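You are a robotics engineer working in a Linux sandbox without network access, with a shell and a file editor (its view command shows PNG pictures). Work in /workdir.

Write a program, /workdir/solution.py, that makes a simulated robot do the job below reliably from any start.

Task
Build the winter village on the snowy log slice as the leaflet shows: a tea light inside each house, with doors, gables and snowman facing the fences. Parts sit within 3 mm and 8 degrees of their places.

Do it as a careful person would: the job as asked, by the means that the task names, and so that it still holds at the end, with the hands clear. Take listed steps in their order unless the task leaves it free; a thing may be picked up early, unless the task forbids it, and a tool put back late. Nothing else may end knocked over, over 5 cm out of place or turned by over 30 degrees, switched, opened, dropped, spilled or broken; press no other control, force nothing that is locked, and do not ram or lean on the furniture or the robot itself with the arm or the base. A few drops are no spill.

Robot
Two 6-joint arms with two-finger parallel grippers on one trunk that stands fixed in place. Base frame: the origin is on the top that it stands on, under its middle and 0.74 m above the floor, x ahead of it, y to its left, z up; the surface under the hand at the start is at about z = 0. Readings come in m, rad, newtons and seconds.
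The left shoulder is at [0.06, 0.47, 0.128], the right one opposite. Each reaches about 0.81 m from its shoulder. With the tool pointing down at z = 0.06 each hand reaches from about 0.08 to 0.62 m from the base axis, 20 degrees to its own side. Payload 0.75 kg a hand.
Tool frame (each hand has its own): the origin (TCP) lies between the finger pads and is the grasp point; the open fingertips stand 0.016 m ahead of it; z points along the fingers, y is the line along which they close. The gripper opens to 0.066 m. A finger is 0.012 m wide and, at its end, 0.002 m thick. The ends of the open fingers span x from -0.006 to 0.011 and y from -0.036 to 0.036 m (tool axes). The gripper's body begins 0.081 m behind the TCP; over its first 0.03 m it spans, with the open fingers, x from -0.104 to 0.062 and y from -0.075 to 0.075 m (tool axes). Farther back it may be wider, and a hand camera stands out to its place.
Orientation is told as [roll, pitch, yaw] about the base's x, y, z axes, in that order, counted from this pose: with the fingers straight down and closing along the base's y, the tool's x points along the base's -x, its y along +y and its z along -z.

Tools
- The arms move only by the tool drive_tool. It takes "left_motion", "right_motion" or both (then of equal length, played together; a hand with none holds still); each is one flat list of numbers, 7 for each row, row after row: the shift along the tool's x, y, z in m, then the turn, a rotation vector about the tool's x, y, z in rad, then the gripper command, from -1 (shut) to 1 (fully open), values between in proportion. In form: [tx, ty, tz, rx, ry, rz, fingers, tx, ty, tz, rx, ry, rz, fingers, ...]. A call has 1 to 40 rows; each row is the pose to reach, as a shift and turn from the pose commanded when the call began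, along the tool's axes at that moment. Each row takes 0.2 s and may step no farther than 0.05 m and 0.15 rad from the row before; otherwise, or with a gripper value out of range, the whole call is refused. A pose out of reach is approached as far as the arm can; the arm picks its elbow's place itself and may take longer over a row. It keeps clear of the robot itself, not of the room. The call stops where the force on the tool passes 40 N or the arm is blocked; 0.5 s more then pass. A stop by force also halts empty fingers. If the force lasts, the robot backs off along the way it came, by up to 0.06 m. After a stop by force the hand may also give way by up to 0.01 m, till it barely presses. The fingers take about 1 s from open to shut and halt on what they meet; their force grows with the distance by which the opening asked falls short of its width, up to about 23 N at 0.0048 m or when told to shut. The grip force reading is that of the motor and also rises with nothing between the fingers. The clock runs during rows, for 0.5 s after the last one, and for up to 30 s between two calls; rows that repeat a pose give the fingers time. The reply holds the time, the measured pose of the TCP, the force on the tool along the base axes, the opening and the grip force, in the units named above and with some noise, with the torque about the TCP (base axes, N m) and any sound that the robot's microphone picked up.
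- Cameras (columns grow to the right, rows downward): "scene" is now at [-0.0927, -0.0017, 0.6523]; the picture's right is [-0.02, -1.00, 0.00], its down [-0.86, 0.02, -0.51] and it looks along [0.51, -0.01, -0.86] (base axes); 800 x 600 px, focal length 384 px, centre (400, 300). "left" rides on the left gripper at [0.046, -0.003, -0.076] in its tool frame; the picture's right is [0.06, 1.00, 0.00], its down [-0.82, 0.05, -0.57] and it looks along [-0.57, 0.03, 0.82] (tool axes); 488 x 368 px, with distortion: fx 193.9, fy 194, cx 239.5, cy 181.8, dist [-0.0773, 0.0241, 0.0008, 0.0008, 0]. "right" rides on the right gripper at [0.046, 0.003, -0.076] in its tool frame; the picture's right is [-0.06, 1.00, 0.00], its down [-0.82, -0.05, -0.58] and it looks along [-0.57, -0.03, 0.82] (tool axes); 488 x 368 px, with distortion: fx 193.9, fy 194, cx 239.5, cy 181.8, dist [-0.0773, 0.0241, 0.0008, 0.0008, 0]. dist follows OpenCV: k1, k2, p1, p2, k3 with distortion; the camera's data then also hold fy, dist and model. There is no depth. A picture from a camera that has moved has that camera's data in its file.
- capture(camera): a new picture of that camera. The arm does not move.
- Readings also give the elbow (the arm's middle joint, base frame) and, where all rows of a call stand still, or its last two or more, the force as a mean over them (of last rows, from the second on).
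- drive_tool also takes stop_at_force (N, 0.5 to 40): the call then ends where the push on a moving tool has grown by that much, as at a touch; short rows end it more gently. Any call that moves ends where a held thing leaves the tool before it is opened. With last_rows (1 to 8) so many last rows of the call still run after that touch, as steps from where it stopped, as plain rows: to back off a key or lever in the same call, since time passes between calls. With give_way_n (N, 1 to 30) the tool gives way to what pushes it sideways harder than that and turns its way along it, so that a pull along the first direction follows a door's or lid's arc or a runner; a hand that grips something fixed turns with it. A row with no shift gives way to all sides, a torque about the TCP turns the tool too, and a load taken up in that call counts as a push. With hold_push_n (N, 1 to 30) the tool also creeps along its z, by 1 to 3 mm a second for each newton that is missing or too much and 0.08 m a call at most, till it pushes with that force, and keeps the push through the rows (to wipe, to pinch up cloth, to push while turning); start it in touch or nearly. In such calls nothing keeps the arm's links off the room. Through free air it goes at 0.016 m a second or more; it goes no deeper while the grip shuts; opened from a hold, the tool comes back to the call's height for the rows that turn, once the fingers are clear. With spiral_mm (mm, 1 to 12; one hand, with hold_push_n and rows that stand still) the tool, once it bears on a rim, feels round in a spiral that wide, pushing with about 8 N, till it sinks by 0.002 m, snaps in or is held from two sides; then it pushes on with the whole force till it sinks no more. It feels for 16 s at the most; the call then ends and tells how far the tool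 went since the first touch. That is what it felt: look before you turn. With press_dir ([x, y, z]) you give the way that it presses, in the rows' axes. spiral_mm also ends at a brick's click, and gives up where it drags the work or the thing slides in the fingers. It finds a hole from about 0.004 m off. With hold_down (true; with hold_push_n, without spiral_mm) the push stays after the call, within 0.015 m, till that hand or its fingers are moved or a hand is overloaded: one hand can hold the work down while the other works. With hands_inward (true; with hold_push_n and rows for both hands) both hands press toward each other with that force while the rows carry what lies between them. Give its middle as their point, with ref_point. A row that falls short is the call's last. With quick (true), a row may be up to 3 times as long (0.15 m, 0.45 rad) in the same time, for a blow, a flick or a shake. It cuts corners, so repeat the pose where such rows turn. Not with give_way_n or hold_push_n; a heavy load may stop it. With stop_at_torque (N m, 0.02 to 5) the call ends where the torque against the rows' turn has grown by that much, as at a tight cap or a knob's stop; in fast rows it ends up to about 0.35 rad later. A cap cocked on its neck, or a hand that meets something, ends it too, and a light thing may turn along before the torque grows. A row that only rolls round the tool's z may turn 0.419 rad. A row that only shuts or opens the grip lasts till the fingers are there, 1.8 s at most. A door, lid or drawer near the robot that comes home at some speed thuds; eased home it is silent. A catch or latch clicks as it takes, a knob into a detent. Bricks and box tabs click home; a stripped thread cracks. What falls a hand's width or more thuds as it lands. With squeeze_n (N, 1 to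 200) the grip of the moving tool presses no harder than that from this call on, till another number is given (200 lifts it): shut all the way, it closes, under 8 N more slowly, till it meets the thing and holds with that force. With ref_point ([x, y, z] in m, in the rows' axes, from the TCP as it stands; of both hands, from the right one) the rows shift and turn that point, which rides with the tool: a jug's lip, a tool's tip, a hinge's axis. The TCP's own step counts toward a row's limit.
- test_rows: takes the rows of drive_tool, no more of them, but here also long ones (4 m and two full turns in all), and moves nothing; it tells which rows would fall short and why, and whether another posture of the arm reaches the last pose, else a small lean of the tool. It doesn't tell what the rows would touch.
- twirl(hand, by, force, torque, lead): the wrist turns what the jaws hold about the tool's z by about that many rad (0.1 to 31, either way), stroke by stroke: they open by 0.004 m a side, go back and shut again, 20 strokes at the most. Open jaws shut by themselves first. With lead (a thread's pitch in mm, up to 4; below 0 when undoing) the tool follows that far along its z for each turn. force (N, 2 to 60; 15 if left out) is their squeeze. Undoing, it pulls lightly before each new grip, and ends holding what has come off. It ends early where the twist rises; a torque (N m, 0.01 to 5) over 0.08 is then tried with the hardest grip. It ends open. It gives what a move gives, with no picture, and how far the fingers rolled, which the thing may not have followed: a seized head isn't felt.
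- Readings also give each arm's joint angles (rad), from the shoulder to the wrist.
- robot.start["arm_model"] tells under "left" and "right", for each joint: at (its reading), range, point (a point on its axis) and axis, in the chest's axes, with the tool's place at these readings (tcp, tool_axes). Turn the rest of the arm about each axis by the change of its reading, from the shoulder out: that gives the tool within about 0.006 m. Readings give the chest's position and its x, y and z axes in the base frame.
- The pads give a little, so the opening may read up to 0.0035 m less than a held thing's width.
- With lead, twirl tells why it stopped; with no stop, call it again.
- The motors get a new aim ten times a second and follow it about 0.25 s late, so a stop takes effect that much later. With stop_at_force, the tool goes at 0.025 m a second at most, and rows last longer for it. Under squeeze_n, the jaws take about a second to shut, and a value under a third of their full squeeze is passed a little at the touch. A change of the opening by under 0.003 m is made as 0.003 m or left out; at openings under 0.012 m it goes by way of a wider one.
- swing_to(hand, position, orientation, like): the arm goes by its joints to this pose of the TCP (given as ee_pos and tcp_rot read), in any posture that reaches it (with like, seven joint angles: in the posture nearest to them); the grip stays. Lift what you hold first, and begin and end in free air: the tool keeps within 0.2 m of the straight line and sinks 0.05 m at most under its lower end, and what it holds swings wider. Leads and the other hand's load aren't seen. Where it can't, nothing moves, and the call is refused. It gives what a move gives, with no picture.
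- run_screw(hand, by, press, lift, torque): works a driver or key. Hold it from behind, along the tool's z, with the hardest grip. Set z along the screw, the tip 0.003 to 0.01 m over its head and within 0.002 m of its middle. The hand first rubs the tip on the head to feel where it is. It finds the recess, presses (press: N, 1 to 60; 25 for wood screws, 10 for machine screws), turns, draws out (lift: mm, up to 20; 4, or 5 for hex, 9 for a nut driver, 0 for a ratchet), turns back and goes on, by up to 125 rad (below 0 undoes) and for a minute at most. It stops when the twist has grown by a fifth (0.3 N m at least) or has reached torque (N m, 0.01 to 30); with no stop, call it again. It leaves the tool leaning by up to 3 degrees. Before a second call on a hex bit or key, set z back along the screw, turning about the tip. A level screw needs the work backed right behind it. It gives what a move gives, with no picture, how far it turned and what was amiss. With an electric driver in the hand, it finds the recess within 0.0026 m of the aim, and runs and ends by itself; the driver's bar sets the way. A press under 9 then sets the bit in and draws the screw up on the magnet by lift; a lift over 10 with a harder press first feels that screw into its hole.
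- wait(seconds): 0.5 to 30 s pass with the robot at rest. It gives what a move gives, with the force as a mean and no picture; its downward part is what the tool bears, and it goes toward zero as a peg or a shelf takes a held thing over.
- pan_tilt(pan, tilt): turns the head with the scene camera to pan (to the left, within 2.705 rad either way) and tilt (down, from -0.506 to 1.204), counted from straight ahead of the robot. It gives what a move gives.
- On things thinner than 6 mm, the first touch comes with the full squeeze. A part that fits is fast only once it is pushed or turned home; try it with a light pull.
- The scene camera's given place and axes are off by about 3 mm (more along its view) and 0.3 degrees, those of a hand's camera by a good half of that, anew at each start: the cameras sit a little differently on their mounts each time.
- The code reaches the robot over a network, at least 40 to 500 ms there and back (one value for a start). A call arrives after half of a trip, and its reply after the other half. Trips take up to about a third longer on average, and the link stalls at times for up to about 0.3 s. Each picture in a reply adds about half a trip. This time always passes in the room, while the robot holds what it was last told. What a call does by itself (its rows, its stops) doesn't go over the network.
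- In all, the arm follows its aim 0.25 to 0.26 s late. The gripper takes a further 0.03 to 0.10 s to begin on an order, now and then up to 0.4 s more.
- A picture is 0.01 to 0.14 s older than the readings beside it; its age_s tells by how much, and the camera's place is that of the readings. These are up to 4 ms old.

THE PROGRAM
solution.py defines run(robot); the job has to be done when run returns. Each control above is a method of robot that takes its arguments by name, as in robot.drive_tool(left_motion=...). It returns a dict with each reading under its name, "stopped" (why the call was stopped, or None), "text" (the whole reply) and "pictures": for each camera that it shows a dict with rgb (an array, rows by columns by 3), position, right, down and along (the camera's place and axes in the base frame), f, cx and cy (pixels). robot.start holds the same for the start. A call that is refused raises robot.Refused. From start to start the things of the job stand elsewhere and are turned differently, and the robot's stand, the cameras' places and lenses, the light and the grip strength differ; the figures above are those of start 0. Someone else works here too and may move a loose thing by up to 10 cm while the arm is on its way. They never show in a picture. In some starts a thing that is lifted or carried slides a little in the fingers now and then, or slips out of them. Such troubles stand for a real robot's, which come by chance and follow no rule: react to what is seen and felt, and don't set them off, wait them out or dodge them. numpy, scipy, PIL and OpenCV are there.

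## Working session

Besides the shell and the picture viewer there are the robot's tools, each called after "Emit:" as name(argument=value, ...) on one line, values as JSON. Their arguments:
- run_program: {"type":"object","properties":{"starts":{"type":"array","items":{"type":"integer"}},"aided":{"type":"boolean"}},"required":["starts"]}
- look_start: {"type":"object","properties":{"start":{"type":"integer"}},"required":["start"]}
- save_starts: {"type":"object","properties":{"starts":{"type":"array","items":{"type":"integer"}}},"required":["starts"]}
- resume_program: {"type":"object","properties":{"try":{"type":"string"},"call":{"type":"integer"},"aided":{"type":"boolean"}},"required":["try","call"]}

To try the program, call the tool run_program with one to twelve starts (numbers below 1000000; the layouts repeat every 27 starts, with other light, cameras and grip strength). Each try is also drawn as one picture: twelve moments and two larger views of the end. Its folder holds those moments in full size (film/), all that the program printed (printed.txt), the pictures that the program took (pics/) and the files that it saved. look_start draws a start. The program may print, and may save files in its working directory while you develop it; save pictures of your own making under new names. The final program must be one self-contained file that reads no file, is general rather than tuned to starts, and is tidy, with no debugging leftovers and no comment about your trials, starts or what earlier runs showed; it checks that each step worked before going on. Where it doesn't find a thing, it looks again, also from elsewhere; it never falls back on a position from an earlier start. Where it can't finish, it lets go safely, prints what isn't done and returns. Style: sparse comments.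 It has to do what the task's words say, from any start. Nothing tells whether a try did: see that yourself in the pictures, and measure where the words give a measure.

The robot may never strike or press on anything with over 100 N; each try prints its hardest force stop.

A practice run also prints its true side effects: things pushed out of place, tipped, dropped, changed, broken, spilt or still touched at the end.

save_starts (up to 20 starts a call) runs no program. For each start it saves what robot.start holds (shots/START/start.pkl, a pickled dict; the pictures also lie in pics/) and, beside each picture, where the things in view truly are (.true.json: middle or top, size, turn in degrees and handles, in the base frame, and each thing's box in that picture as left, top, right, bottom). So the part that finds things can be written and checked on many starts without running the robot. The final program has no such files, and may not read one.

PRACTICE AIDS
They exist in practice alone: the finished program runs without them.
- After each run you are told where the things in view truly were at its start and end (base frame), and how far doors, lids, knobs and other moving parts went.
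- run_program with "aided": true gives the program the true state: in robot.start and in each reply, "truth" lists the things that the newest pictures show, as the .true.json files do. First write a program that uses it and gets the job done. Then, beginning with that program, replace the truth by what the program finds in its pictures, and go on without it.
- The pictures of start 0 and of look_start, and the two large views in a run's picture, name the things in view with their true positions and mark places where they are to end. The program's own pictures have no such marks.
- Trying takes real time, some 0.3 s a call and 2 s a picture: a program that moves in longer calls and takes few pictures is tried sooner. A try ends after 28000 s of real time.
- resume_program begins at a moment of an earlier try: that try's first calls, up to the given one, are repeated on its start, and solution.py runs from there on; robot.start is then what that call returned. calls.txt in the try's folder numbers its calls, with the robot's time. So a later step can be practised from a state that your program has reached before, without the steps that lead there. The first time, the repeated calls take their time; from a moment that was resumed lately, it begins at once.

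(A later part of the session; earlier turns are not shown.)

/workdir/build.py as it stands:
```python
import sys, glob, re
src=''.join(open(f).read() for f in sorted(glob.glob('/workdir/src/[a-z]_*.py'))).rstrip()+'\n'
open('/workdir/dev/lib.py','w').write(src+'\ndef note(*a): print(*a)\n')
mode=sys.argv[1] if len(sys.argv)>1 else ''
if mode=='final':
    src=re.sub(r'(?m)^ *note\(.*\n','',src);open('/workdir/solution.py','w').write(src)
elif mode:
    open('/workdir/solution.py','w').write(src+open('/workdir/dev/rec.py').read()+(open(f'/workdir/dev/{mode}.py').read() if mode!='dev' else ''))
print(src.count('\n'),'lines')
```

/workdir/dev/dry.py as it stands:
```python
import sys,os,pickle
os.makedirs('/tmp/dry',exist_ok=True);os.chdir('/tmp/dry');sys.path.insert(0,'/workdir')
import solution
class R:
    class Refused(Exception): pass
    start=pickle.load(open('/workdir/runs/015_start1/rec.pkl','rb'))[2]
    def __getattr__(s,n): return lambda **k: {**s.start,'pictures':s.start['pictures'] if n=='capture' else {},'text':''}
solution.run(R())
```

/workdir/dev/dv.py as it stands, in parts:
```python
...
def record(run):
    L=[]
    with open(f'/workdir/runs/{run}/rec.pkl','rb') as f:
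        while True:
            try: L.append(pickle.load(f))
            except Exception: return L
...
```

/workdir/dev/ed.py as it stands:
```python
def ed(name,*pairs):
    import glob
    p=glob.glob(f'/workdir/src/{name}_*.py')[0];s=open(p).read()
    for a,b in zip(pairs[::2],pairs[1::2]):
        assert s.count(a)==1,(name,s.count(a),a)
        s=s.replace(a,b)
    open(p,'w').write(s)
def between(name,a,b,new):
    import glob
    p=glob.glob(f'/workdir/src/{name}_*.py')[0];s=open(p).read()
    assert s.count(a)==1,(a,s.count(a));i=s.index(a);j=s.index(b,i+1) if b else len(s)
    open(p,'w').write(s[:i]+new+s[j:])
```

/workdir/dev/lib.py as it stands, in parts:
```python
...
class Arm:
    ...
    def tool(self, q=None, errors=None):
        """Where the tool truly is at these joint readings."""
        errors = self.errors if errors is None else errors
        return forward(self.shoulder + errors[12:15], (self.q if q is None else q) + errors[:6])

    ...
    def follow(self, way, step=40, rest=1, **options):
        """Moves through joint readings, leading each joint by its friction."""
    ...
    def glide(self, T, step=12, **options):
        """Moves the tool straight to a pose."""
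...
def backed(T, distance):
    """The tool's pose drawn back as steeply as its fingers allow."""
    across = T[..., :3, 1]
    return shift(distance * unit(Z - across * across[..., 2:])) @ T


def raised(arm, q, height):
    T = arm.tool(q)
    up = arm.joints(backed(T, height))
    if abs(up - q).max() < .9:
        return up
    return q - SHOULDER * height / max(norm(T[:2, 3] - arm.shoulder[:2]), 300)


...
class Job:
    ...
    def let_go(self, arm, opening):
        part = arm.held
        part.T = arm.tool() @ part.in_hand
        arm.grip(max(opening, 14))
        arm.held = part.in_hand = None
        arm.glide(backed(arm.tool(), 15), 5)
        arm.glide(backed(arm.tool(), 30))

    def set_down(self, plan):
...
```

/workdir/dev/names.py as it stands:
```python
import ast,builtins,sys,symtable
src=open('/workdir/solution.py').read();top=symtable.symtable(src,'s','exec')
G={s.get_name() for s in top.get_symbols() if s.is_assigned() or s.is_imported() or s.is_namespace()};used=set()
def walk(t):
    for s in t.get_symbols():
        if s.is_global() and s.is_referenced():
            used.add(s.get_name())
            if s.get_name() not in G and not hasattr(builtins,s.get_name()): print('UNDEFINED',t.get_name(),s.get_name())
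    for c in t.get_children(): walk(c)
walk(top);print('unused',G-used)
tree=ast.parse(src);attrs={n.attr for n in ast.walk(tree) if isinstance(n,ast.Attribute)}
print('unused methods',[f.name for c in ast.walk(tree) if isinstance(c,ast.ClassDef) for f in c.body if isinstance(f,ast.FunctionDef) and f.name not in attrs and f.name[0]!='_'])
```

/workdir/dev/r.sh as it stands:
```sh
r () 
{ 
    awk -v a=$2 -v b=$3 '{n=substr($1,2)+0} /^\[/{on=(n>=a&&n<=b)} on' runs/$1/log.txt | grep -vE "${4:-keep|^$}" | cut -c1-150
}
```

Emit:
run_program(starts=[165,177,185,170,162,179])

```text
start 165: the program ran to its end; ended at 1137 s after 591 calls; force stops 0; side effects: none; picture: runs/027_start165/film.png
truly, at the start (base frame, m): snowy log slice middle [0.33, 0.0, 0.027], turned -90.0 degrees; battery tea light middle [0.199, 0.419, 0.018], turned 119.0 degrees; red cottage middle [0.458, 0.354, 0.035], turned -24.0 degrees; red gabled roof middle [0.451, -0.353, 0.032], turned -91.0 degrees; battery tea light middle [0.14, 0.275, 0.018], turned 149.0 degrees; white chapel middle [0.42, 0.272, 0.035], turned -170.0 degrees; white gabled roof middle [0.42, -0.265, 0.032], turned -100.0 degrees; battery tea light middle [0.127, 0.173, 0.018], turned -149.0 degrees; blue cottage middle [0.286, 0.344, 0.035], turned 105.0 degrees; blue gabled roof middle [0.348, -0.331, 0.032], turned 88.0 degrees; clock tower middle [0.446, 0.182, 0.058], turned 168.0 degrees; tower spire middle [0.449, -0.192, 0.041], turned -86.0 degrees; green village fir middle [0.278, 0.27, 0.055], turned -67.0 degrees; green village fir middle [0.348, 0.2, 0.055], turned -105.0 degrees; teal village fir middle [0.32, -0.27, 0.043], turned -90.0 degrees; picket fence middle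 [0.21, -0.255, 0.029], turned -90.0 degrees
truly, at the end (base frame, m): snowy log slice middle [0.33, 0.0, 0.027], turned -90.0 degrees; red cottage middle [0.348, 0.088, 0.059], turned -90.0 degrees; red gabled roof middle [0.348, 0.089, 0.095], turned -90.0 degrees; white chapel middle [0.388, 0.012, 0.059], turned -89.0 degrees; white gabled roof middle [0.388, 0.012, 0.095], turned -89.0 degrees; blue cottage middle [0.347, -0.094, 0.059], turned -90.0 degrees; blue gabled roof middle [0.347, -0.094, 0.095], turned 90.0 degrees; clock tower middle [0.396, -0.042, 0.078], turned 179.0 degrees; tower spire middle [0.396, -0.042, 0.143], turned -1.0 degrees; green village fir middle [0.292, 0.112, 0.075], turned -91.0 degrees; green village fir middle [0.404, 0.068, 0.075], turned -117.0 degrees; teal village fir middle [0.286, -0.108, 0.063], turned 116.0 degrees; picket fence middle [0.256, -0.048, 0.049], turned -89.0 degrees; picket fence middle [0.256, 0.048, 0.049], turned -90.0 degrees; little snowman middle [0.308, 0.022, 0.06], turned -88.0 degrees; model street lantern middle [0.312, -0.03, 0.069], turned -107.0 degrees
[592] clutter 295
END calls 592 wall 1511 in calls 1414

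start 177: the program ran to its end; ended at 919 s after 618 calls; force stops 0; side effects: none; picture: runs/027_start177/film.png
truly, at the start (base frame, m): snowy log slice middle [0.33, 0.0, 0.027], turned -90.0 degrees; battery tea light middle [0.127, 0.336, 0.018], turned -6.0 degrees; red cottage middle [0.382, 0.353, 0.035], turned 13.0 degrees; red gabled roof middle [0.471, -0.418, 0.026], turned 98.0 degrees; battery tea light middle [0.145, 0.073, 0.024], turned -71.0 degrees; white chapel middle [0.467, 0.286, 0.035], turned -148.0 degrees; white gabled roof middle [0.402, -0.275, 0.032], turned 102.0 degrees; battery tea light middle [0.144, 0.243, 0.024], turned -59.0 degrees; blue cottage middle [0.294, 0.345, 0.035], turned -95.0 degrees; blue gabled roof middle [0.279, -0.359, 0.032], turned 7.0 degrees; clock tower middle [0.363, 0.19, 0.058], turned 22.0 degrees; tower spire middle [0.278, -0.19, 0.041], turned -162.0 degrees; green village fir middle [0.375, 0.286, 0.055], turned -9.0 degrees; green village fir middle [0.31, 0.205, 0.055], turned -90.0 degrees; teal village fir middle [0.367, -0.384, 0.043], turned -30.0 degrees; picket fence middle [0.21, -0.255, 0.029], turned -90.0 degrees
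truly, at the end (base frame, m): snowy log slice middle [0.33, 0.0, 0.027], turned -90.0 degrees; red cottage middle [0.349, 0.089, 0.059], turned -90.0 degrees; red gabled roof middle [0.349, 0.089, 0.095], turned -90.0 degrees; white chapel middle [0.389, 0.013, 0.059], turned -90.0 degrees; white gabled roof middle [0.389, 0.013, 0.095], turned 90.0 degrees; blue cottage middle [0.347, -0.094, 0.059], turned -90.0 degrees; blue gabled roof middle [0.347, -0.095, 0.095], turned 90.0 degrees; clock tower middle [0.397, -0.042, 0.078], turned -90.0 degrees; tower spire middle [0.397, -0.042, 0.143], turned -92.0 degrees; green village fir middle [0.405, 0.068, 0.075], turned -26.0 degrees; green village fir middle [0.292, 0.112, 0.075], turned -112.0 degrees; teal village fir middle [0.286, -0.108, 0.063], turned 30.0 degrees; picket fence middle [0.257, -0.047, 0.049], turned -90.0 degrees; picket fence middle [0.258, 0.049, 0.049], turned -90.0 degrees; little snowman middle [0.308, 0.022, 0.06], turned -89.0 degrees; model street lantern middle [0.312, -0.03, 0.069], turned -47.0 degrees
[619] clutter 254
END calls 619 wall 1299 in calls 1204

start 185: the program ran to its end; ended at 1030 s after 648 calls; force stops 0; side effects: none; picture: runs/027_start185/film.png
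truly, at the start (base frame, m): snowy log slice middle [0.33, 0.0, 0.027], turned -90.0 degrees; battery tea light middle [0.135, 0.335, 0.018], turned 117.0 degrees; red cottage middle [0.392, 0.355, 0.035], turned 17.0 degrees; red gabled roof middle [0.417, -0.42, 0.027], turned -155.0 degrees; battery tea light middle [0.161, 0.218, 0.03], turned 28.0 degrees; white chapel middle [0.533, 0.307, 0.024], turned -13.0 degrees; white gabled roof middle [0.455, -0.261, 0.032], turned 54.0 degrees; battery tea light middle [0.143, 0.159, 0.024], turned 64.0 degrees; blue cottage middle [0.304, 0.374, 0.035], turned -127.0 degrees; blue gabled roof middle [0.32, -0.355, 0.032], turned -10.0 degrees; clock tower middle [0.443, 0.186, 0.058], turned -15.0 degrees; tower spire middle [0.43, -0.185, 0.041], turned -70.0 degrees; green village fir middle [0.293, 0.26, 0.055], turned -175.0 degrees; green village fir middle [0.31, 0.205, 0.055], turned -90.0 degrees; picket fence middle [0.21, -0.255, 0.029], turned -90.0 degrees; picket fence middle [0.21, -0.345, 0.029], turned -90.0 degrees
truly, at the end (base frame, m): snowy log slice middle [0.33, 0.0, 0.027], turned -90.0 degrees; red cottage middle [0.349, 0.088, 0.059], turned -90.0 degrees; red gabled roof middle [0.349, 0.087, 0.095], turned -89.0 degrees; white chapel middle [0.389, 0.012, 0.059], turned -90.0 degrees; white gabled roof middle [0.389, 0.012, 0.095], turned 91.0 degrees; blue cottage middle [0.347, -0.094, 0.059], turned -90.0 degrees; blue gabled roof middle [0.347, -0.095, 0.095], turned 90.0 degrees; clock tower middle [0.396, -0.042, 0.078], turned 1.0 degrees; tower spire middle [0.397, -0.041, 0.143], turned 1.0 degrees; green village fir middle [0.404, 0.068, 0.075], turned 177.0 degrees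; green village fir middle [0.292, 0.112, 0.075], turned -119.0 degrees; teal village fir middle [0.286, -0.108, 0.063], turned 56.0 degrees; picket fence middle [0.256, -0.048, 0.049], turned -90.0 degrees; picket fence middle [0.256, 0.048, 0.049], turned -90.0 degrees; little snowman middle [0.308, 0.022, 0.06], turned -90.0 degrees; model street lantern middle [0.312, -0.03, 0.069], turned 35.0 degrees
[649] clutter 301
END calls 649 wall 1373 in calls 1268

start 170: the program ran to its end; ended at 997 s after 652 calls; force stops 0; side effects: none; picture: runs/027_start170/film.png
truly, at the start (base frame, m): snowy log slice middle [0.33, 0.0, 0.027], turned -90.0 degrees; battery tea light middle [0.188, 0.391, 0.03], turned 42.0 degrees; red cottage middle [0.495, 0.351, 0.032], turned 148.0 degrees; red gabled roof middle [0.464, -0.367, 0.032], turned 42.0 degrees; battery tea light middle [0.178, 0.279, 0.03], turned 169.0 degrees; white chapel middle [0.502, 0.25, 0.03], turned -169.0 degrees; white gabled roof middle [0.479, -0.264, 0.032], turned -144.0 degrees; battery tea light middle [0.264, 0.433, 0.017], turned 179.0 degrees; blue cottage middle [0.353, 0.357, 0.035], turned 77.0 degrees; blue gabled roof middle [0.274, -0.366, 0.032], turned 133.0 degrees; clock tower middle [0.425, 0.195, 0.058], turned -90.0 degrees; tower spire middle [0.397, -0.201, 0.041], turned -14.0 degrees; green village fir middle [0.289, 0.282, 0.055], turned -104.0 degrees; green village fir middle [0.36, 0.203, 0.055], turned 98.0 degrees; teal village fir middle [0.32, -0.27, 0.043], turned -90.0 degrees; picket fence middle [0.21, -0.255, 0.029], turned -90.0 degrees
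truly, at the end (base frame, m): snowy log slice middle [0.33, 0.0, 0.027], turned -90.0 degrees; red cottage middle [0.349, 0.089, 0.059], turned -90.0 degrees; red gabled roof middle [0.349, 0.089, 0.095], turned -90.0 degrees; white chapel middle [0.388, 0.012, 0.059], turned -90.0 degrees; white gabled roof middle [0.388, 0.012, 0.095], turned -90.0 degrees; blue cottage middle [0.347, -0.093, 0.059], turned -90.0 degrees; blue gabled roof middle [0.347, -0.093, 0.095], turned -90.0 degrees; clock tower middle [0.397, -0.042, 0.078], turned -90.0 degrees; tower spire middle [0.397, -0.041, 0.143], turned 0.0 degrees; green village fir middle [0.292, 0.112, 0.075], turned -125.0 degrees; green village fir middle [0.405, 0.068, 0.075], turned 84.0 degrees; teal village fir middle [0.286, -0.108, 0.063], turned 140.0 degrees; picket fence middle [0.257, -0.047, 0.049], turned -90.0 degrees; picket fence middle [0.256, 0.048, 0.049], turned -91.0 degrees; little snowman middle [0.308, 0.022, 0.06], turned -90.0 degrees; model street lantern middle [0.312, -0.03, 0.069], turned -51.0 degrees
[653] clutter 274
END calls 653 wall 1284 in calls 1176

start 162: the program ran to its end; ended at 1244 s after 691 calls; force stops 0; side effects: none; picture: runs/027_start162/film.png
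truly, at the start (base frame, m): snowy log slice middle [0.33, 0.0, 0.027], turned -90.0 degrees; battery tea light middle [0.114, 0.342, 0.018], turned 78.0 degrees; red cottage middle [0.498, 0.367, 0.032], turned -108.0 degrees; red gabled roof middle [0.469, -0.42, 0.026], turned 72.0 degrees; battery tea light middle [0.175, 0.07, 0.03], turned -87.0 degrees; white chapel middle [0.3, 0.389, 0.035], turned 158.0 degrees; white gabled roof middle [0.371, -0.247, 0.032], turned -90.0 degrees; battery tea light middle [0.126, 0.177, 0.018], turned -27.0 degrees; blue cottage middle [0.398, 0.387, 0.035], turned 152.0 degrees; blue gabled roof middle [0.306, -0.42, 0.026], turned 176.0 degrees; clock tower middle [0.375, 0.197, 0.058], turned 139.0 degrees; tower spire middle [0.282, -0.193, 0.041], turned -84.0 degrees; green village fir middle [0.32, 0.275, 0.055], turned -90.0 degrees; green village fir middle [0.31, 0.205, 0.055], turned -90.0 degrees; teal village fir middle [0.577, -0.294, 0.012], turned 84.0 degrees; picket fence middle [0.21, -0.255, 0.029], turned -90.0 degrees
truly, at the end (base frame, m): snowy log slice middle [0.33, 0.0, 0.027], turned -90.0 degrees; red cottage middle [0.348, 0.089, 0.059], turned -90.0 degrees; red gabled roof middle [0.348, 0.089, 0.095], turned -90.0 degrees; white chapel middle [0.389, 0.013, 0.059], turned -90.0 degrees; white gabled roof middle [0.389, 0.013, 0.095], turned -90.0 degrees; blue cottage middle [0.347, -0.094, 0.059], turned -90.0 degrees; blue gabled roof middle [0.347, -0.093, 0.095], turned -90.0 degrees; clock tower middle [0.396, -0.042, 0.078], turned 0.0 degrees; tower spire middle [0.396, -0.041, 0.143], turned 0.0 degrees; green village fir middle [0.292, 0.113, 0.075], turned -117.0 degrees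; green village fir middle [0.404, 0.068, 0.075], turned 91.0 degrees; teal village fir middle [0.286, -0.108, 0.063], turned 49.0 degrees; picket fence middle [0.256, -0.047, 0.049], turned 90.0 degrees; picket fence middle [0.256, 0.048, 0.049], turned -90.0 degrees; little snowman middle [0.308, 0.022, 0.06], turned -89.0 degrees; model street lantern middle [0.312, -0.03, 0.069], turned -96.0 degrees
[692] clutter 339
END calls 692 wall 1598 in calls 1488

start 179: the program ran to its end; ended at 1120 s after 606 calls; force stops 0; side effects: none; picture: runs/027_start179/film.png
truly, at the start (base frame, m): snowy log slice middle [0.33, 0.0, 0.027], turned -90.0 degrees; battery tea light middle [0.223, 0.383, 0.03], turned -60.0 degrees; red cottage middle [0.403, 0.39, 0.035], turned -169.0 degrees; red gabled roof middle [0.381, -0.411, 0.029], turned -117.0 degrees; battery tea light middle [0.163, 0.078, 0.03], turned 16.0 degrees; white chapel middle [0.394, 0.268, 0.035], turned 53.0 degrees; white gabled roof middle [0.42, -0.265, 0.032], turned -100.0 degrees; battery tea light middle [0.143, 0.263, 0.024], turned 49.0 degrees; blue cottage middle [0.278, 0.311, 0.035], turned 65.0 degrees; blue gabled roof middle [0.271, -0.348, 0.032], turned 140.0 degrees; clock tower middle [0.425, 0.195, 0.058], turned -90.0 degrees; tower spire middle [0.43, -0.185, 0.041], turned -70.0 degrees; green village fir middle [0.6, 0.24, 0.014], turned 91.0 degrees; green village fir middle [0.28, 0.218, 0.055], turned -57.0 degrees; teal village fir middle [0.347, -0.316, 0.043], turned -133.0 degrees; picket fence middle [0.21, -0.255, 0.029], turned -90.0 degrees
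truly, at the end (base frame, m): snowy log slice middle [0.33, 0.0, 0.027], turned -90.0 degrees; red cottage middle [0.348, 0.088, 0.059], turned -90.0 degrees; red gabled roof middle [0.348, 0.088, 0.095], turned 90.0 degrees; white chapel middle [0.388, 0.013, 0.059], turned -90.0 degrees; white gabled roof middle [0.389, 0.013, 0.095], turned -91.0 degrees; blue cottage middle [0.347, -0.093, 0.059], turned -90.0 degrees; blue gabled roof middle [0.347, -0.093, 0.095], turned -90.0 degrees; clock tower middle [0.397, -0.041, 0.078], turned -90.0 degrees; tower spire middle [0.397, -0.041, 0.143], turned -1.0 degrees; green village fir middle [0.292, 0.112, 0.075], turned 152.0 degrees; green village fir middle [0.405, 0.068, 0.075], turned 146.0 degrees; teal village fir middle [0.287, -0.107, 0.063], turned 100.0 degrees; picket fence middle [0.256, -0.047, 0.049], turned -90.0 degrees; picket fence middle [0.256, 0.048, 0.049], turned -90.0 degrees; little snowman middle [0.308, 0.022, 0.06], turned -89.0 degrees; model street lantern middle [0.312, -0.03, 0.069], turned -114.0 degrees
[607] clutter 339
END calls 607 wall 1483 in calls 1378
```

```bash
cd /workdir; grep -B1 "Setback\|Error" runs/027*/log.txt | cut -c1-190; python dev/pk2.py 027 | tail -15
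```

```text
runs/027_start162/log.txt-[588] PLAN 17 fence 1.92 True right 56.20 66.00 <211.9 -256.0 66.5 yaw -0.1 tilt 7.3> <258.2 -48.3 64.5 yaw 0.4 tilt 7.9>
runs/027_start162/log.txt:Setback: stopped in row 5 (right hand): the held thing left the tool; the commanded pose is now the measured one
('fence', 'right') 11 [-0.39  0.26  1.44 -0.59  1.75 -0.18 -0.5   0.3  -0.63  7.81] sd [0.37 0.33 0.41 0.4  0.39]
('fir', 'left') 12 [ 0.68 -0.03 -0.27  0.46 -0.49  0.22  0.64  0.1   0.55 37.12] sd [0.92 0.67 1.17 0.95 0.64]
('fir', 'right') 6 [ 0.44 -0.18 -0.25 -1.51 -0.23 -0.18  0.33 -0.08  0.43 34.  ] sd [0.82 0.22 1.12 0.75 0.25]
('house', 'left') 18 [ 0.51 -0.02 -0.38  0.17  0.23  0.09  0.56  0.01  0.64 17.26] sd [0.41 0.41 0.19 0.44 0.38]
('lamp', 'right') 6 [ 1.31  0.06 -0.05  0.16  0.02  0.1   1.31  0.09  0.35 21.32] sd [0.91 0.42 2.4  0.67 0.24]
('light', 'left') 16 [ 0.73 -0.05 -0.79 -0.03 -0.07  0.23  0.72 -0.02  1.07 10.14] sd [0.58 0.36 0.32 0.53 0.4 ]
('light', 'right') 2 [ 0.59  0.01 -0.35  0.17 -1.01 -0.2   0.61 -0.07  1.08 14.95] sd [0.31 0.49 0.1  0.19 0.67]
('roof', 'right') 18 [ 0.49 -0.56  0.89  0.36  0.45  0.08  0.64 -0.49 -0.74 16.21] sd [0.99 0.47 0.61 0.99 0.53]
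('snowman', 'right') 6 [ 0.87 -0.15  0.38 -1.04 -0.07  0.52  0.99  0.12  0.87 10.07] sd [0.49 0.47 0.54 0.29 0.42]
('spire', 'right') 6 [ 0.05  0.14  0.63 -0.38  0.57 -0.18  0.49 -0.34 -0.62  8.58] sd [0.8  0.65 0.3  0.57 0.59]
('tower', 'left') 5 [-0.18  0.08 -0.58 -0.73  2.12  0.18 -0.02  0.44  1.29 28.62] sd [0.6  0.2  0.35 0.53 0.53]
```

View /workdir/runs/027_start162/film.png

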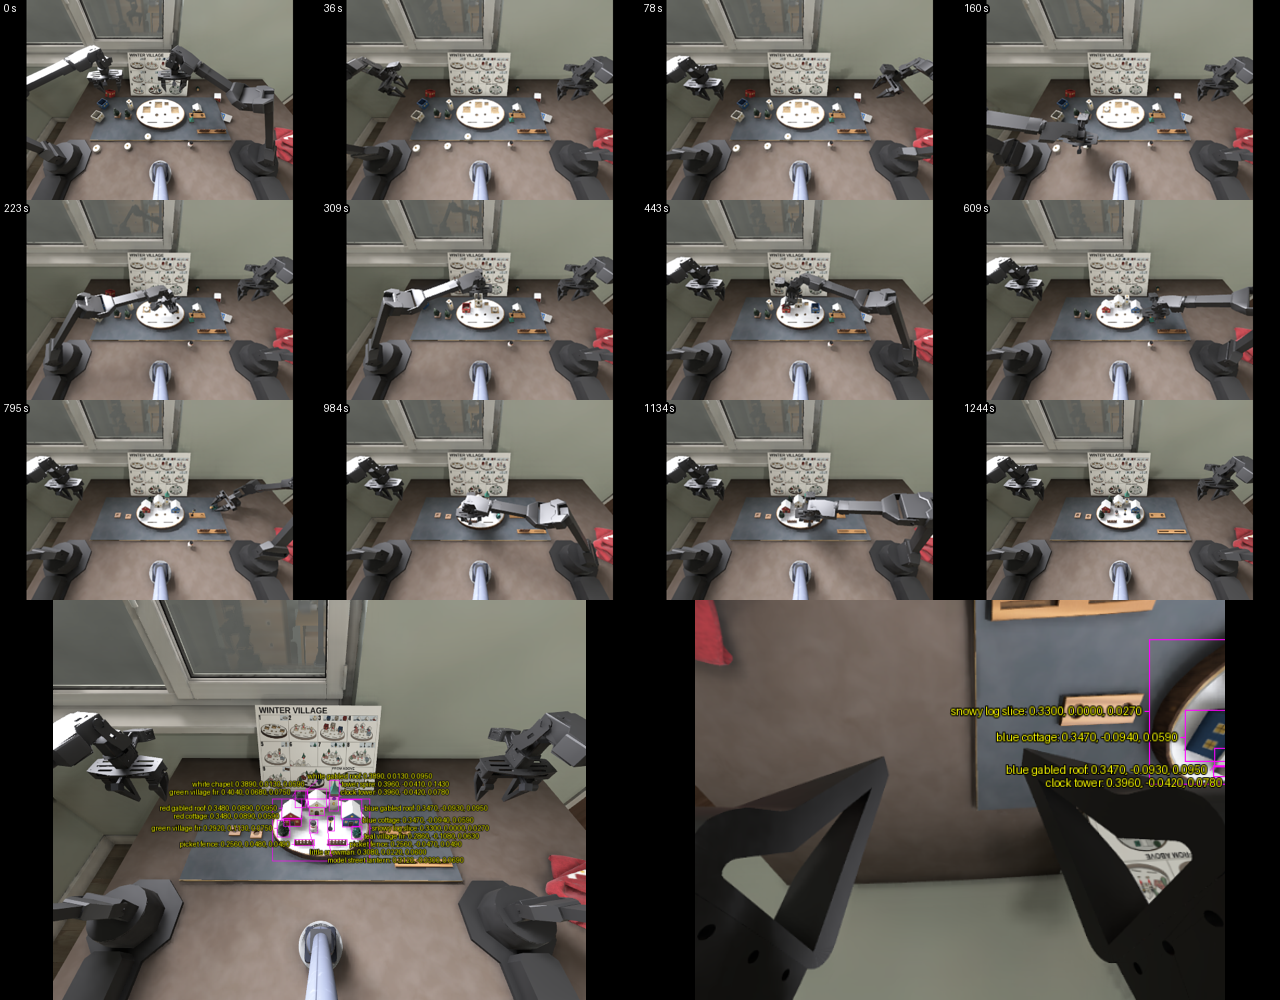

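Emit:
run_program(starts=[163,164,166,167,168,169,171,172])

```text
start 163: the program ran to its end; ended at 923 s after 593 calls; force stops 0; side effects: none; picture: runs/028_start163/film.png
truly, at the start (base frame, m): snowy log slice middle [0.329, 0.002, 0.027], turned -90.0 degrees; battery tea light middle [0.132, 0.324, 0.018], turned -25.0 degrees; red cottage middle [0.396, 0.389, 0.035], turned 77.0 degrees; red gabled roof middle [0.391, -0.364, 0.032], turned 159.0 degrees; battery tea light middle [0.115, 0.244, 0.018], turned -9.0 degrees; white chapel middle [0.392, 0.299, 0.035], turned 14.0 degrees; white gabled roof middle [0.419, -0.263, 0.032], turned -100.0 degrees; battery tea light middle [0.237, 0.293, 0.03], turned 27.0 degrees; blue cottage middle [0.272, 0.362, 0.035], turned 131.0 degrees; blue gabled roof middle [0.305, -0.392, 0.032], turned 174.0 degrees; clock tower middle [0.423, 0.197, 0.058], turned -90.0 degrees; tower spire middle [0.362, -0.192, 0.041], turned -165.0 degrees; green village fir middle [0.475, 0.385, 0.055], turned -138.0 degrees; green village fir middle [0.308, 0.207, 0.055], turned -90.0 degrees; teal village fir middle [0.28, -0.285, 0.043], turned 17.0 degrees; picket fence middle [0.209, -0.253, 0.029], turned -90.0 degrees
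truly, at the end (base frame, m): snowy log slice middle [0.329, 0.002, 0.027], turned -90.0 degrees; red cottage middle [0.346, 0.09, 0.059], turned -90.0 degrees; red gabled roof middle [0.346, 0.09, 0.095], turned 90.0 degrees; white chapel middle [0.387, 0.014, 0.059], turned -90.0 degrees; white gabled roof middle [0.387, 0.014, 0.095], turned -90.0 degrees; blue cottage middle [0.346, -0.092, 0.059], turned -89.0 degrees; blue gabled roof middle [0.346, -0.092, 0.095], turned -89.0 degrees; clock tower middle [0.395, -0.04, 0.078], turned -91.0 degrees; tower spire middle [0.396, -0.04, 0.143], turned -91.0 degrees; green village fir middle [0.403, 0.07, 0.075], turned 175.0 degrees; green village fir middle [0.29, 0.113, 0.075], turned 61.0 degrees; teal village fir middle [0.285, -0.107, 0.063], turned -122.0 degrees; picket fence middle [0.255, 0.05, 0.049], turned -89.0 degrees; picket fence middle [0.255, -0.046, 0.049], turned -90.0 degrees; little snowman middle [0.306, 0.024, 0.06], turned -90.0 degrees; model street lantern middle [0.311, -0.029, 0.069], turned -101.0 degrees
[594] clutter 246
END calls 594 wall 1224 in calls 1109

start 164: the program ran to its end; ended at 896 s after 599 calls; force stops 0; side effects: none; picture: runs/028_start164/film.png
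truly, at the start (base frame, m): snowy log slice middle [0.33, 0.0, 0.027], turned -90.0 degrees; battery tea light middle [0.169, 0.302, 0.03], turned -168.0 degrees; red cottage middle [0.449, 0.378, 0.035], turned 17.0 degrees; red gabled roof middle [0.467, -0.381, 0.032], turned -104.0 degrees; battery tea light middle [0.184, 0.049, 0.03], turned -108.0 degrees; white chapel middle [0.475, 0.261, 0.035], turned 127.0 degrees; white gabled roof middle [0.42, -0.265, 0.032], turned -100.0 degrees; battery tea light middle [0.188, -0.045, 0.03], turned 10.0 degrees; blue cottage middle [0.351, 0.347, 0.035], turned -30.0 degrees; blue gabled roof middle [0.307, -0.415, 0.028], turned 131.0 degrees; clock tower middle [0.425, 0.195, 0.058], turned -90.0 degrees; tower spire middle [0.43, -0.185, 0.041], turned -70.0 degrees; green village fir middle [0.291, 0.268, 0.055], turned -165.0 degrees; green village fir middle [0.269, 0.189, 0.055], turned 85.0 degrees; teal village fir middle [0.383, -0.336, 0.043], turned 5.0 degrees; picket fence middle [0.21, -0.255, 0.029], turned -90.0 degrees
truly, at the end (base frame, m): snowy log slice middle [0.33, 0.0, 0.027], turned -90.0 degrees; red cottage middle [0.348, 0.089, 0.059], turned -90.0 degrees; red gabled roof middle [0.347, 0.089, 0.095], turned -90.0 degrees; white chapel middle [0.389, 0.012, 0.059], turned -90.0 degrees; white gabled roof middle [0.389, 0.012, 0.095], turned -90.0 degrees; blue cottage middle [0.346, -0.094, 0.059], turned -90.0 degrees; blue gabled roof middle [0.346, -0.093, 0.095], turned -90.0 degrees; clock tower middle [0.396, -0.042, 0.078], turned -90.0 degrees; tower spire middle [0.397, -0.041, 0.143], turned 0.0 degrees; green village fir middle [0.292, 0.112, 0.075], turned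 179.0 degrees; green village fir middle [0.404, 0.068, 0.075], turned -83.0 degrees; teal village fir middle [0.286, -0.108, 0.063], turned -126.0 degrees; picket fence middle [0.256, -0.047, 0.049], turned -90.0 degrees; picket fence middle [0.256, 0.048, 0.049], turned -90.0 degrees; little snowman middle [0.308, 0.022, 0.06], turned -91.0 degrees; model street lantern middle [0.312, -0.03, 0.069], turned -101.0 degrees
[600] clutter 247
END calls 600 wall 1203 in calls 1086

start 166: the program ran to its end; ended at 894 s after 595 calls; force stops 0; side effects: none; picture: runs/028_start166/film.png
truly, at the start (base frame, m): snowy log slice middle [0.33, 0.0, 0.027], turned -90.0 degrees; battery tea light middle [0.131, 0.297, 0.018], turned 23.0 degrees; red cottage middle [0.489, 0.393, 0.031], turned 85.0 degrees; red gabled roof middle [0.44, -0.418, 0.026], turned -97.0 degrees; battery tea light middle [0.209, 0.269, 0.03], turned -179.0 degrees; white chapel middle [0.395, 0.304, 0.035], turned 101.0 degrees; white gabled roof middle [0.404, -0.316, 0.032], turned -114.0 degrees; battery tea light middle [0.177, 0.0, 0.03], turned -18.0 degrees; blue cottage middle [0.295, 0.34, 0.035], turned -154.0 degrees; blue gabled roof middle [0.32, -0.355, 0.032], turned -10.0 degrees; clock tower middle [0.385, 0.187, 0.058], turned -61.0 degrees; tower spire middle [0.386, -0.19, 0.041], turned -94.0 degrees; green village fir middle [0.32, 0.275, 0.055], turned -90.0 degrees; green village fir middle [0.31, 0.205, 0.055], turned -90.0 degrees; teal village fir middle [0.293, -0.28, 0.043], turned -31.0 degrees; picket fence middle [0.21, -0.255, 0.029], turned -90.0 degrees
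truly, at the end (base frame, m): snowy log slice middle [0.33, 0.0, 0.027], turned -90.0 degrees; red cottage middle [0.349, 0.088, 0.059], turned -90.0 degrees; red gabled roof middle [0.349, 0.089, 0.095], turned 90.0 degrees; white chapel middle [0.389, 0.012, 0.059], turned -89.0 degrees; white gabled roof middle [0.389, 0.012, 0.095], turned -89.0 degrees; blue cottage middle [0.347, -0.094, 0.059], turned -90.0 degrees; blue gabled roof middle [0.347, -0.093, 0.095], turned 90.0 degrees; clock tower middle [0.397, -0.042, 0.078], turned 180.0 degrees; tower spire middle [0.397, -0.042, 0.143], turned 178.0 degrees; green village fir middle [0.293, 0.112, 0.075], turned 41.0 degrees; green village fir middle [0.404, 0.068, 0.075], turned 105.0 degrees; teal village fir middle [0.286, -0.108, 0.063], turned -11.0 degrees; picket fence middle [0.257, -0.048, 0.049], turned -90.0 degrees; picket fence middle [0.256, 0.048, 0.049], turned -90.0 degrees; little snowman middle [0.308, 0.022, 0.06], turned -90.0 degrees; model street lantern middle [0.312, -0.03, 0.069], turned -41.0 degrees
[596] clutter 311
END calls 596 wall 1163 in calls 1042

start 167: the program ran to its end; ended at 873 s after 578 calls; force stops 0; side effects: none; picture: runs/028_start167/film.png
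truly, at the start (base frame, m): snowy log slice middle [0.33, 0.0, 0.027], turned -90.0 degrees; battery tea light middle [0.206, 0.396, 0.03], turned 132.0 degrees; red cottage middle [0.38, 0.25, 0.035], turned 167.0 degrees; red gabled roof middle [0.44, -0.371, 0.032], turned 68.0 degrees; battery tea light middle [0.235, 0.242, 0.03], turned -92.0 degrees; white chapel middle [0.468, 0.261, 0.035], turned -99.0 degrees; white gabled roof middle [0.42, -0.265, 0.032], turned -100.0 degrees; battery tea light middle [0.127, 0.252, 0.018], turned 149.0 degrees; blue cottage middle [0.333, 0.384, 0.035], turned 54.0 degrees; blue gabled roof middle [0.32, -0.355, 0.032], turned -10.0 degrees; clock tower middle [0.425, 0.195, 0.058], turned -90.0 degrees; tower spire middle [0.418, -0.188, 0.041], turned -130.0 degrees; green village fir middle [0.3, 0.305, 0.055], turned 153.0 degrees; green village fir middle [0.31, 0.205, 0.055], turned -90.0 degrees; teal village fir middle [0.32, -0.27, 0.043], turned -90.0 degrees; picket fence middle [0.21, -0.255, 0.029], turned -90.0 degrees
truly, at the end (base frame, m): snowy log slice middle [0.33, 0.0, 0.027], turned -90.0 degrees; red cottage middle [0.349, 0.087, 0.059], turned -90.0 degrees; red gabled roof middle [0.349, 0.088, 0.095], turned -90.0 degrees; white chapel middle [0.388, 0.011, 0.059], turned -90.0 degrees; white gabled roof middle [0.388, 0.011, 0.095], turned -90.0 degrees; blue cottage middle [0.347, -0.094, 0.059], turned -90.0 degrees; blue gabled roof middle [0.347, -0.094, 0.095], turned 90.0 degrees; clock tower middle [0.397, -0.042, 0.078], turned -90.0 degrees; tower spire middle [0.397, -0.042, 0.143], turned -91.0 degrees; green village fir middle [0.293, 0.112, 0.075], turned -71.0 degrees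; green village fir middle [0.405, 0.067, 0.075], turned 79.0 degrees; teal village fir middle [0.286, -0.108, 0.063], turned 146.0 degrees; picket fence middle [0.257, 0.048, 0.049], turned -90.0 degrees; picket fence middle [0.257, -0.048, 0.049], turned -90.0 degrees; little snowman middle [0.308, 0.022, 0.06], turned -90.0 degrees; model street lantern middle [0.312, -0.03, 0.069], turned -56.0 degrees
[579] clutter 214
END calls 579 wall 1189 in calls 1071

start 168: the program ran to its end; ended at 981 s after 633 calls; force stops 0; side effects: none; picture: runs/028_start168/film.png
truly, at the start (base frame, m): snowy log slice middle [0.33, 0.0, 0.027], turned -90.0 degrees; battery tea light middle [0.218, 0.383, 0.03], turned 5.0 degrees; red cottage middle [0.475, 0.375, 0.035], turned 141.0 degrees; red gabled roof middle [0.406, -0.376, 0.032], turned -59.0 degrees; battery tea light middle [0.12, 0.137, 0.018], turned 115.0 degrees; white chapel middle [0.42, 0.272, 0.035], turned -170.0 degrees; white gabled roof middle [0.42, -0.265, 0.032], turned -100.0 degrees; battery tea light middle [0.145, -0.022, 0.024], turned -36.0 degrees; blue cottage middle [0.286, 0.346, 0.035], turned -113.0 degrees; blue gabled roof middle [0.289, -0.391, 0.032], turned -92.0 degrees; clock tower middle [0.398, 0.183, 0.058], turned 176.0 degrees; tower spire middle [0.396, -0.182, 0.041], turned 3.0 degrees; green village fir middle [0.293, 0.266, 0.055], turned -8.0 degrees; green village fir middle [0.342, 0.212, 0.055], turned -97.0 degrees; teal village fir middle [0.359, -0.274, 0.043], turned 0.0 degrees; picket fence middle [0.21, -0.255, 0.029], turned -90.0 degrees
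truly, at the end (base frame, m): snowy log slice middle [0.33, 0.0, 0.027], turned -90.0 degrees; red cottage middle [0.349, 0.088, 0.059], turned -90.0 degrees; red gabled roof middle [0.348, 0.087, 0.095], turned -90.0 degrees; white chapel middle [0.388, 0.012, 0.059], turned -90.0 degrees; white gabled roof middle [0.388, 0.012, 0.095], turned 90.0 degrees; blue cottage middle [0.346, -0.094, 0.059], turned -90.0 degrees; blue gabled roof middle [0.345, -0.095, 0.095], turned -90.0 degrees; clock tower middle [0.396, -0.042, 0.078], turned 179.0 degrees; tower spire middle [0.396, -0.042, 0.143], turned -2.0 degrees; green village fir middle [0.292, 0.112, 0.075], turned 137.0 degrees; green village fir middle [0.404, 0.068, 0.075], turned -104.0 degrees; teal village fir middle [0.286, -0.108, 0.063], turned -132.0 degrees; picket fence middle [0.256, -0.047, 0.049], turned -90.0 degrees; picket fence middle [0.256, 0.049, 0.049], turned -90.0 degrees; little snowman middle [0.307, 0.022, 0.06], turned -92.0 degrees; model street lantern middle [0.312, -0.03, 0.069], turned -54.0 degrees
[634] clutter 251
END calls 634 wall 1281 in calls 1159

start 169: the program ran to its end; ended at 1005 s after 633 calls; force stops 0; side effects: none; picture: runs/028_start169/film.png
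truly, at the start (base frame, m): snowy log slice middle [0.33, 0.0, 0.027], turned -90.0 degrees; battery tea light middle [0.146, 0.312, 0.024], turned 150.0 degrees; red cottage middle [0.473, 0.375, 0.035], turned -35.0 degrees; red gabled roof middle [0.463, -0.371, 0.032], turned -18.0 degrees; battery tea light middle [0.242, 0.381, 0.03], turned 160.0 degrees; white chapel middle [0.45, 0.253, 0.035], turned 111.0 degrees; white gabled roof middle [0.383, -0.42, 0.027], turned -155.0 degrees; battery tea light middle [0.18, 0.002, 0.03], turned -119.0 degrees; blue cottage middle [0.32, 0.355, 0.035], turned -82.0 degrees; blue gabled roof middle [0.288, -0.415, 0.027], turned -68.0 degrees; clock tower middle [0.425, 0.195, 0.058], turned -90.0 degrees; tower spire middle [0.365, -0.189, 0.041], turned -156.0 degrees; green village fir middle [0.271, 0.282, 0.055], turned -22.0 degrees; green village fir middle [0.36, 0.208, 0.055], turned -29.0 degrees; teal village fir middle [0.326, -0.304, 0.043], turned 71.0 degrees; picket fence middle [0.21, -0.255, 0.029], turned -90.0 degrees
truly, at the end (base frame, m): snowy log slice middle [0.33, 0.0, 0.027], turned -90.0 degrees; red cottage middle [0.348, 0.088, 0.059], turned -90.0 degrees; red gabled roof middle [0.348, 0.089, 0.095], turned -90.0 degrees; white chapel middle [0.389, 0.012, 0.059], turned -90.0 degrees; white gabled roof middle [0.389, 0.012, 0.095], turned -90.0 degrees; blue cottage middle [0.346, -0.094, 0.059], turned -90.0 degrees; blue gabled roof middle [0.347, -0.095, 0.095], turned 91.0 degrees; clock tower middle [0.396, -0.042, 0.078], turned -90.0 degrees; tower spire middle [0.396, -0.042, 0.143], turned -90.0 degrees; green village fir middle [0.292, 0.112, 0.075], turned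 125.0 degrees; green village fir middle [0.404, 0.068, 0.075], turned -33.0 degrees; teal village fir middle [0.286, -0.108, 0.063], turned -66.0 degrees; picket fence middle [0.256, -0.048, 0.049], turned -90.0 degrees; picket fence middle [0.257, 0.048, 0.049], turned -90.0 degrees; little snowman middle [0.308, 0.022, 0.06], turned -89.0 degrees; model street lantern middle [0.312, -0.03, 0.069], turned -105.0 degrees
[634] clutter 262
END calls 634 wall 1324 in calls 1207

start 171: the program ran to its end; ended at 1396 s after 736 calls; force stops 0; side effects: none; picture: runs/028_start171/film.png
truly, at the start (base frame, m): snowy log slice middle [0.33, 0.0, 0.027], turned -90.0 degrees; battery tea light middle [0.17, 0.312, 0.03], turned 22.0 degrees; red cottage middle [0.403, 0.388, 0.035], turned 55.0 degrees; red gabled roof middle [0.449, -0.349, 0.032], turned -53.0 degrees; battery tea light middle [0.242, 0.268, 0.03], turned -70.0 degrees; white chapel middle [0.461, 0.272, 0.035], turned -142.0 degrees; white gabled roof middle [0.42, -0.265, 0.032], turned -100.0 degrees; battery tea light middle [0.17, -0.075, 0.03], turned 79.0 degrees; blue cottage middle [0.479, 0.362, 0.035], turned 103.0 degrees; blue gabled roof middle [0.303, -0.382, 0.032], turned 97.0 degrees; clock tower middle [0.346, 0.193, 0.058], turned -23.0 degrees; tower spire middle [0.43, -0.185, 0.041], turned -70.0 degrees; green village fir middle [0.277, 0.367, 0.055], turned 94.0 degrees; green village fir middle [0.283, 0.198, 0.055], turned 167.0 degrees; teal village fir middle [0.362, -0.349, 0.043], turned 109.0 degrees; picket fence middle [0.21, -0.255, 0.029], turned -90.0 degrees
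truly, at the end (base frame, m): snowy log slice middle [0.33, 0.0, 0.027], turned -90.0 degrees; red cottage middle [0.348, 0.089, 0.059], turned -90.0 degrees; red gabled roof middle [0.349, 0.089, 0.095], turned 90.0 degrees; white chapel middle [0.388, 0.012, 0.059], turned -90.0 degrees; white gabled roof middle [0.388, 0.012, 0.095], turned -90.0 degrees; blue cottage middle [0.347, -0.094, 0.059], turned -90.0 degrees; blue gabled roof middle [0.347, -0.093, 0.095], turned -90.0 degrees; clock tower middle [0.396, -0.042, 0.078], turned 0.0 degrees; tower spire middle [0.396, -0.042, 0.143], turned -1.0 degrees; green village fir middle [0.404, 0.068, 0.075], turned 70.0 degrees; green village fir middle [0.292, 0.112, 0.075], turned 30.0 degrees; teal village fir middle [0.286, -0.108, 0.063], turned -25.0 degrees; picket fence middle [0.257, -0.047, 0.049], turned -90.0 degrees; picket fence middle [0.256, 0.048, 0.049], turned -90.0 degrees; little snowman middle [0.307, 0.022, 0.06], turned -90.0 degrees; model street lantern middle [0.312, -0.03, 0.069], turned -107.0 degrees
[737] clutter 269
END calls 737 wall 1730 in calls 1592

start 172: the program ran to its end; ended at 1102 s after 629 calls; force stops 0; side effects: none; picture: runs/028_start172/film.png
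truly, at the start (base frame, m): snowy log slice middle [0.33, 0.0, 0.027], turned -90.0 degrees; battery tea light middle [0.192, 0.363, 0.03], turned 145.0 degrees; red cottage middle [0.4, 0.359, 0.035], turned -66.0 degrees; red gabled roof middle [0.448, -0.42, 0.026], turned -84.0 degrees; battery tea light middle [0.164, 0.023, 0.03], turned -66.0 degrees; white chapel middle [0.491, 0.365, 0.032], turned 128.0 degrees; white gabled roof middle [0.458, -0.286, 0.032], turned -88.0 degrees; battery tea light middle [0.166, 0.189, 0.03], turned -120.0 degrees; blue cottage middle [0.292, 0.382, 0.035], turned 139.0 degrees; blue gabled roof middle [0.301, -0.334, 0.032], turned 155.0 degrees; clock tower middle [0.386, 0.207, 0.058], turned 85.0 degrees; tower spire middle [0.382, -0.186, 0.041], turned -174.0 degrees; green village fir middle [0.434, 0.281, 0.055], turned 21.0 degrees; green village fir middle [0.31, 0.205, 0.055], turned -90.0 degrees; teal village fir middle [0.395, -0.242, 0.043], turned -122.0 degrees; picket fence middle [0.21, -0.255, 0.029], turned -90.0 degrees
truly, at the end (base frame, m): snowy log slice middle [0.33, 0.0, 0.027], turned -90.0 degrees; red cottage middle [0.349, 0.088, 0.059], turned -90.0 degrees; red gabled roof middle [0.349, 0.089, 0.095], turned 90.0 degrees; white chapel middle [0.389, 0.012, 0.059], turned -90.0 degrees; white gabled roof middle [0.389, 0.013, 0.095], turned -90.0 degrees; blue cottage middle [0.346, -0.094, 0.059], turned -89.0 degrees; blue gabled roof middle [0.347, -0.093, 0.095], turned -89.0 degrees; clock tower middle [0.397, -0.042, 0.078], turned 90.0 degrees; tower spire middle [0.397, -0.042, 0.143], turned -180.0 degrees; green village fir middle [0.404, 0.068, 0.075], turned -175.0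 degrees; green village fir middle [0.292, 0.112, 0.075], turned -113.0 degrees; teal village fir middle [0.287, -0.108, 0.063], turned 103.0 degrees; picket fence middle [0.256, 0.048, 0.049], turned -90.0 degrees; picket fence middle [0.257, -0.048, 0.049], turned -90.0 degrees; little snowman middle [0.308, 0.022, 0.06], turned -89.0 degrees; model street lantern middle [0.312, -0.03, 0.069], turned -111.0 degrees
[630] clutter 291
END calls 630 wall 1340 in calls 1222
```

```bash
cd /workdir && source dev/r.sh; r 028_start172 150 225 "settle|keep|clutter|^$|^\[[0-9]+\] $" | head -40; cat > /tmp/q.py <<'EOF'
from ch import *
L=record('028_start172')
for i in range(168,178):
    n,k,r,dt=L[i]
    if n=='drive_tool': print(i,len(k.get('left_motion',[]))//7,r['left_joint angles'],r['left_ee_pos'],r['stopped'],[l for l in r['text'].split('\n') if 'reach' in l or 'short' in l])
EOF
dev/py /tmp/q.py | cut -c1-300
```

```text
[150] look white house [0.2 0.0 0.3 -0.0 0.1 0.0] 0.78 0.78 336.39
[153] grip white house [-0.2 0.2 -1.2 -0.1 -0.0 0.2] 47.40 48
[155] hold white house [0.0 -0.3 -0.1 -0.2 0.0 0.0] 0.72 [0.0 -0.3 -0.2 -0.2 -0.0 0.0] 0.73 new
[155] PLAN 4 white house 4.67 True left 48.40 62.40 <496.0 359.0 64.8 yaw -140.4 tilt 19.8> <391.1 12.4 71.0 yaw 0.1 tilt 0.4>
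[157] hold white house [-0.1 -0.3 0.6 -0.3 0.3 0.0] 0.67 [-0.2 -0.3 1.3 -0.4 0.4 -0.1] 0.68 same
[157] village [329.0 -0.6 42.8 0.1 0.2 -0.1] 0.75
[163] hold white house [-0.2 -0.2 1.2 -0.0 0.2 0.2] 0.65 [-0.3 -0.2 1.6 0.1 0.3 0.2] 0.66 same
[163] village [328.4 -0.6 42.5 -0.1 0.2 -0.3] 0.70
[167] lower 2 4.50 6.58 0.70 False [388.3 11.6]
[168] lower 1 8.50 6.13 2.70 False [388.5 10.8]
[169] lower 2 12.50 7.09 7.80 True [389.0 10.6]
[171] hold white house [0.1 -0.2 1.6 0.3 0.3 0.1] 0.64 [-0.0 -0.2 1.8 0.7 0.3 0.2] 0.64 same
[171] village [328.8 -0.7 42.3 -0.0 0.1 -0.2] 0.68
[171] PECK white house 0 [-0.1 -0.2 -0.0 -0.4 -0.5 -0.3] [389.2 11.2] 6 [-0.2 -0.5 -0.1 0.3 1.0 0.2]
Setback: a pose is out of reach
[177] find village 0.80 <328.1 -0.6 42.0 yaw -0.1 tilt 0.0>
[211] find village 0.77 <328.8 -0.3 42.1 yaw -0.2 tilt 0.0>
[211] SEATED tea light [0.1 -0.5 -1.0 -0.3 -1.1 0.7] 0.65 [-0.1 -0.3 -0.2 -0.0 -0.0 0.7] 0.62
[211] SEATED tea light [0.2 -0.5 -0.4 0.5 -0.8 1.2] 0.66 [0.2 -0.4 -0.1 -0.0 -0.1 1.2] 0.65
[211] SEATED red house [0.1 0.3 -0.2 0.1 0.5 0.4] 0.76 [0.1 0.2 -0.1 0.1 0.3 0.4] 0.76
[211] SEATED white house [-0.3 0.1 -0.3 0.2 -0.2 -0.3] 0.70 [-0.3 0.0 -0.2 0.0 -0.1 -0.3] 0.70
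[211] orient blue house -578.16 <292.1 382.3 11.8 yaw -131.1 tilt 0.1> 0
[213] look blue house [-0.2 0.2 0.2 -0.0 0.0 0.1] 0.73 0.73 244.33
[213] orient blue house -2370.70 <291.9 382.5 12.0 yaw -131.0 tilt 0.1> 1
[213] PLAN 5 blue house 6.48 True left 66.00 62.00 <293.9 380.6 56.6 yaw 139.1 tilt 30.1> <346.6 -91.7 80.7 yaw -90.2 tilt 30.0>
[216] look blue house [0.7 -0.6 0.4 0.0 0.0 -0.0] 0.80 0.80 302.90
[218] look blue house [-0.2 0.2 -0.3 0.0 0.1 -0.0] 0.78 0.78 320.68
[221] grip blue house [0.5 0.2 0.2 0.1 0.7 0.0] 47.40 48
[223] hold blue house [0.3 -0.3 -0.1 0.1 -0.4 0.1] 0.79 [0.3 -0.3 -0.2 0.1 -0.4 0.1] 0.80 new
[223] PLAN 5 blue house 3.25 True left 48.40 62.40 <293.5 381.1 82.0 yaw 139.0 tilt 31.1> <346.8 -92.3 81.1 yaw -90.1 tilt 30.3>
[225] hold blue house [0.3 -0.3 0.1 -0.2 -0.3 -0.0] 0.78 [0.3 -0.3 0.1 -0.2 -0.3 -0.0] 0.77 same
[225] village [328.2 -0.4 42.6 -0.1 0.1 -0.1] 0.84
168 3 [0.937, 0.873, 0.0, 0.705, 0.026, 1.578, 0.902] [0.3909, 0.0115, 0.0731] None []
169 1 [0.935, 0.873, 0.0, 0.702, 0.026, 1.581, 0.902] [0.3909, 0.0116, 0.0744] None []
171 1 [0.935, 0.873, 0.0, 0.702, 0.026, 1.583, 0.902] [0.3909, 0.0116, 0.0746] None []
172 5 [0.935, 0.88, 0.0, 0.641, 0.028, 1.639, 0.902] [0.3908, 0.0117, 0.0887] None []
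173 11 [0.935, 0.778, 0.0, 0.654, 0.028, 1.63, 0.902] [0.3914, 0.011, 0.1416] None []
174 17 [0.138, -0.391, 0.0, 1.995, 0.035, 1.536, 0.106] [0.2978, 0.4297, 0.2187] None []
175 0 [0.138, -0.391, 0.0, 1.995, 0.035, 1.536, 0.106] [0.2978, 0.4297, 0.2187] None []
177 18 [1.131, 0.374, 0.0, 1.133, -0.089, 1.497, 0.569] [0.2851, 0.0324, 0.2075] None []
```

```bash
cd /workdir && cat > /tmp/e.py <<'EOF'
from ed import *
ed('h', "        arm.glide(backed(arm.tool(), 30))\n","        arm.follow([raised(arm, arm.q, 30)], 12)\n")
EOF
dev/py /tmp/e.py; python build.py x3 && python dev/names.py; timeout 100 python dev/dry.py | tail -2
```

```text
2006 lines
unused {'HOLE', 'run'}
unused methods []
END calls 181 wall 49 in calls 0
```

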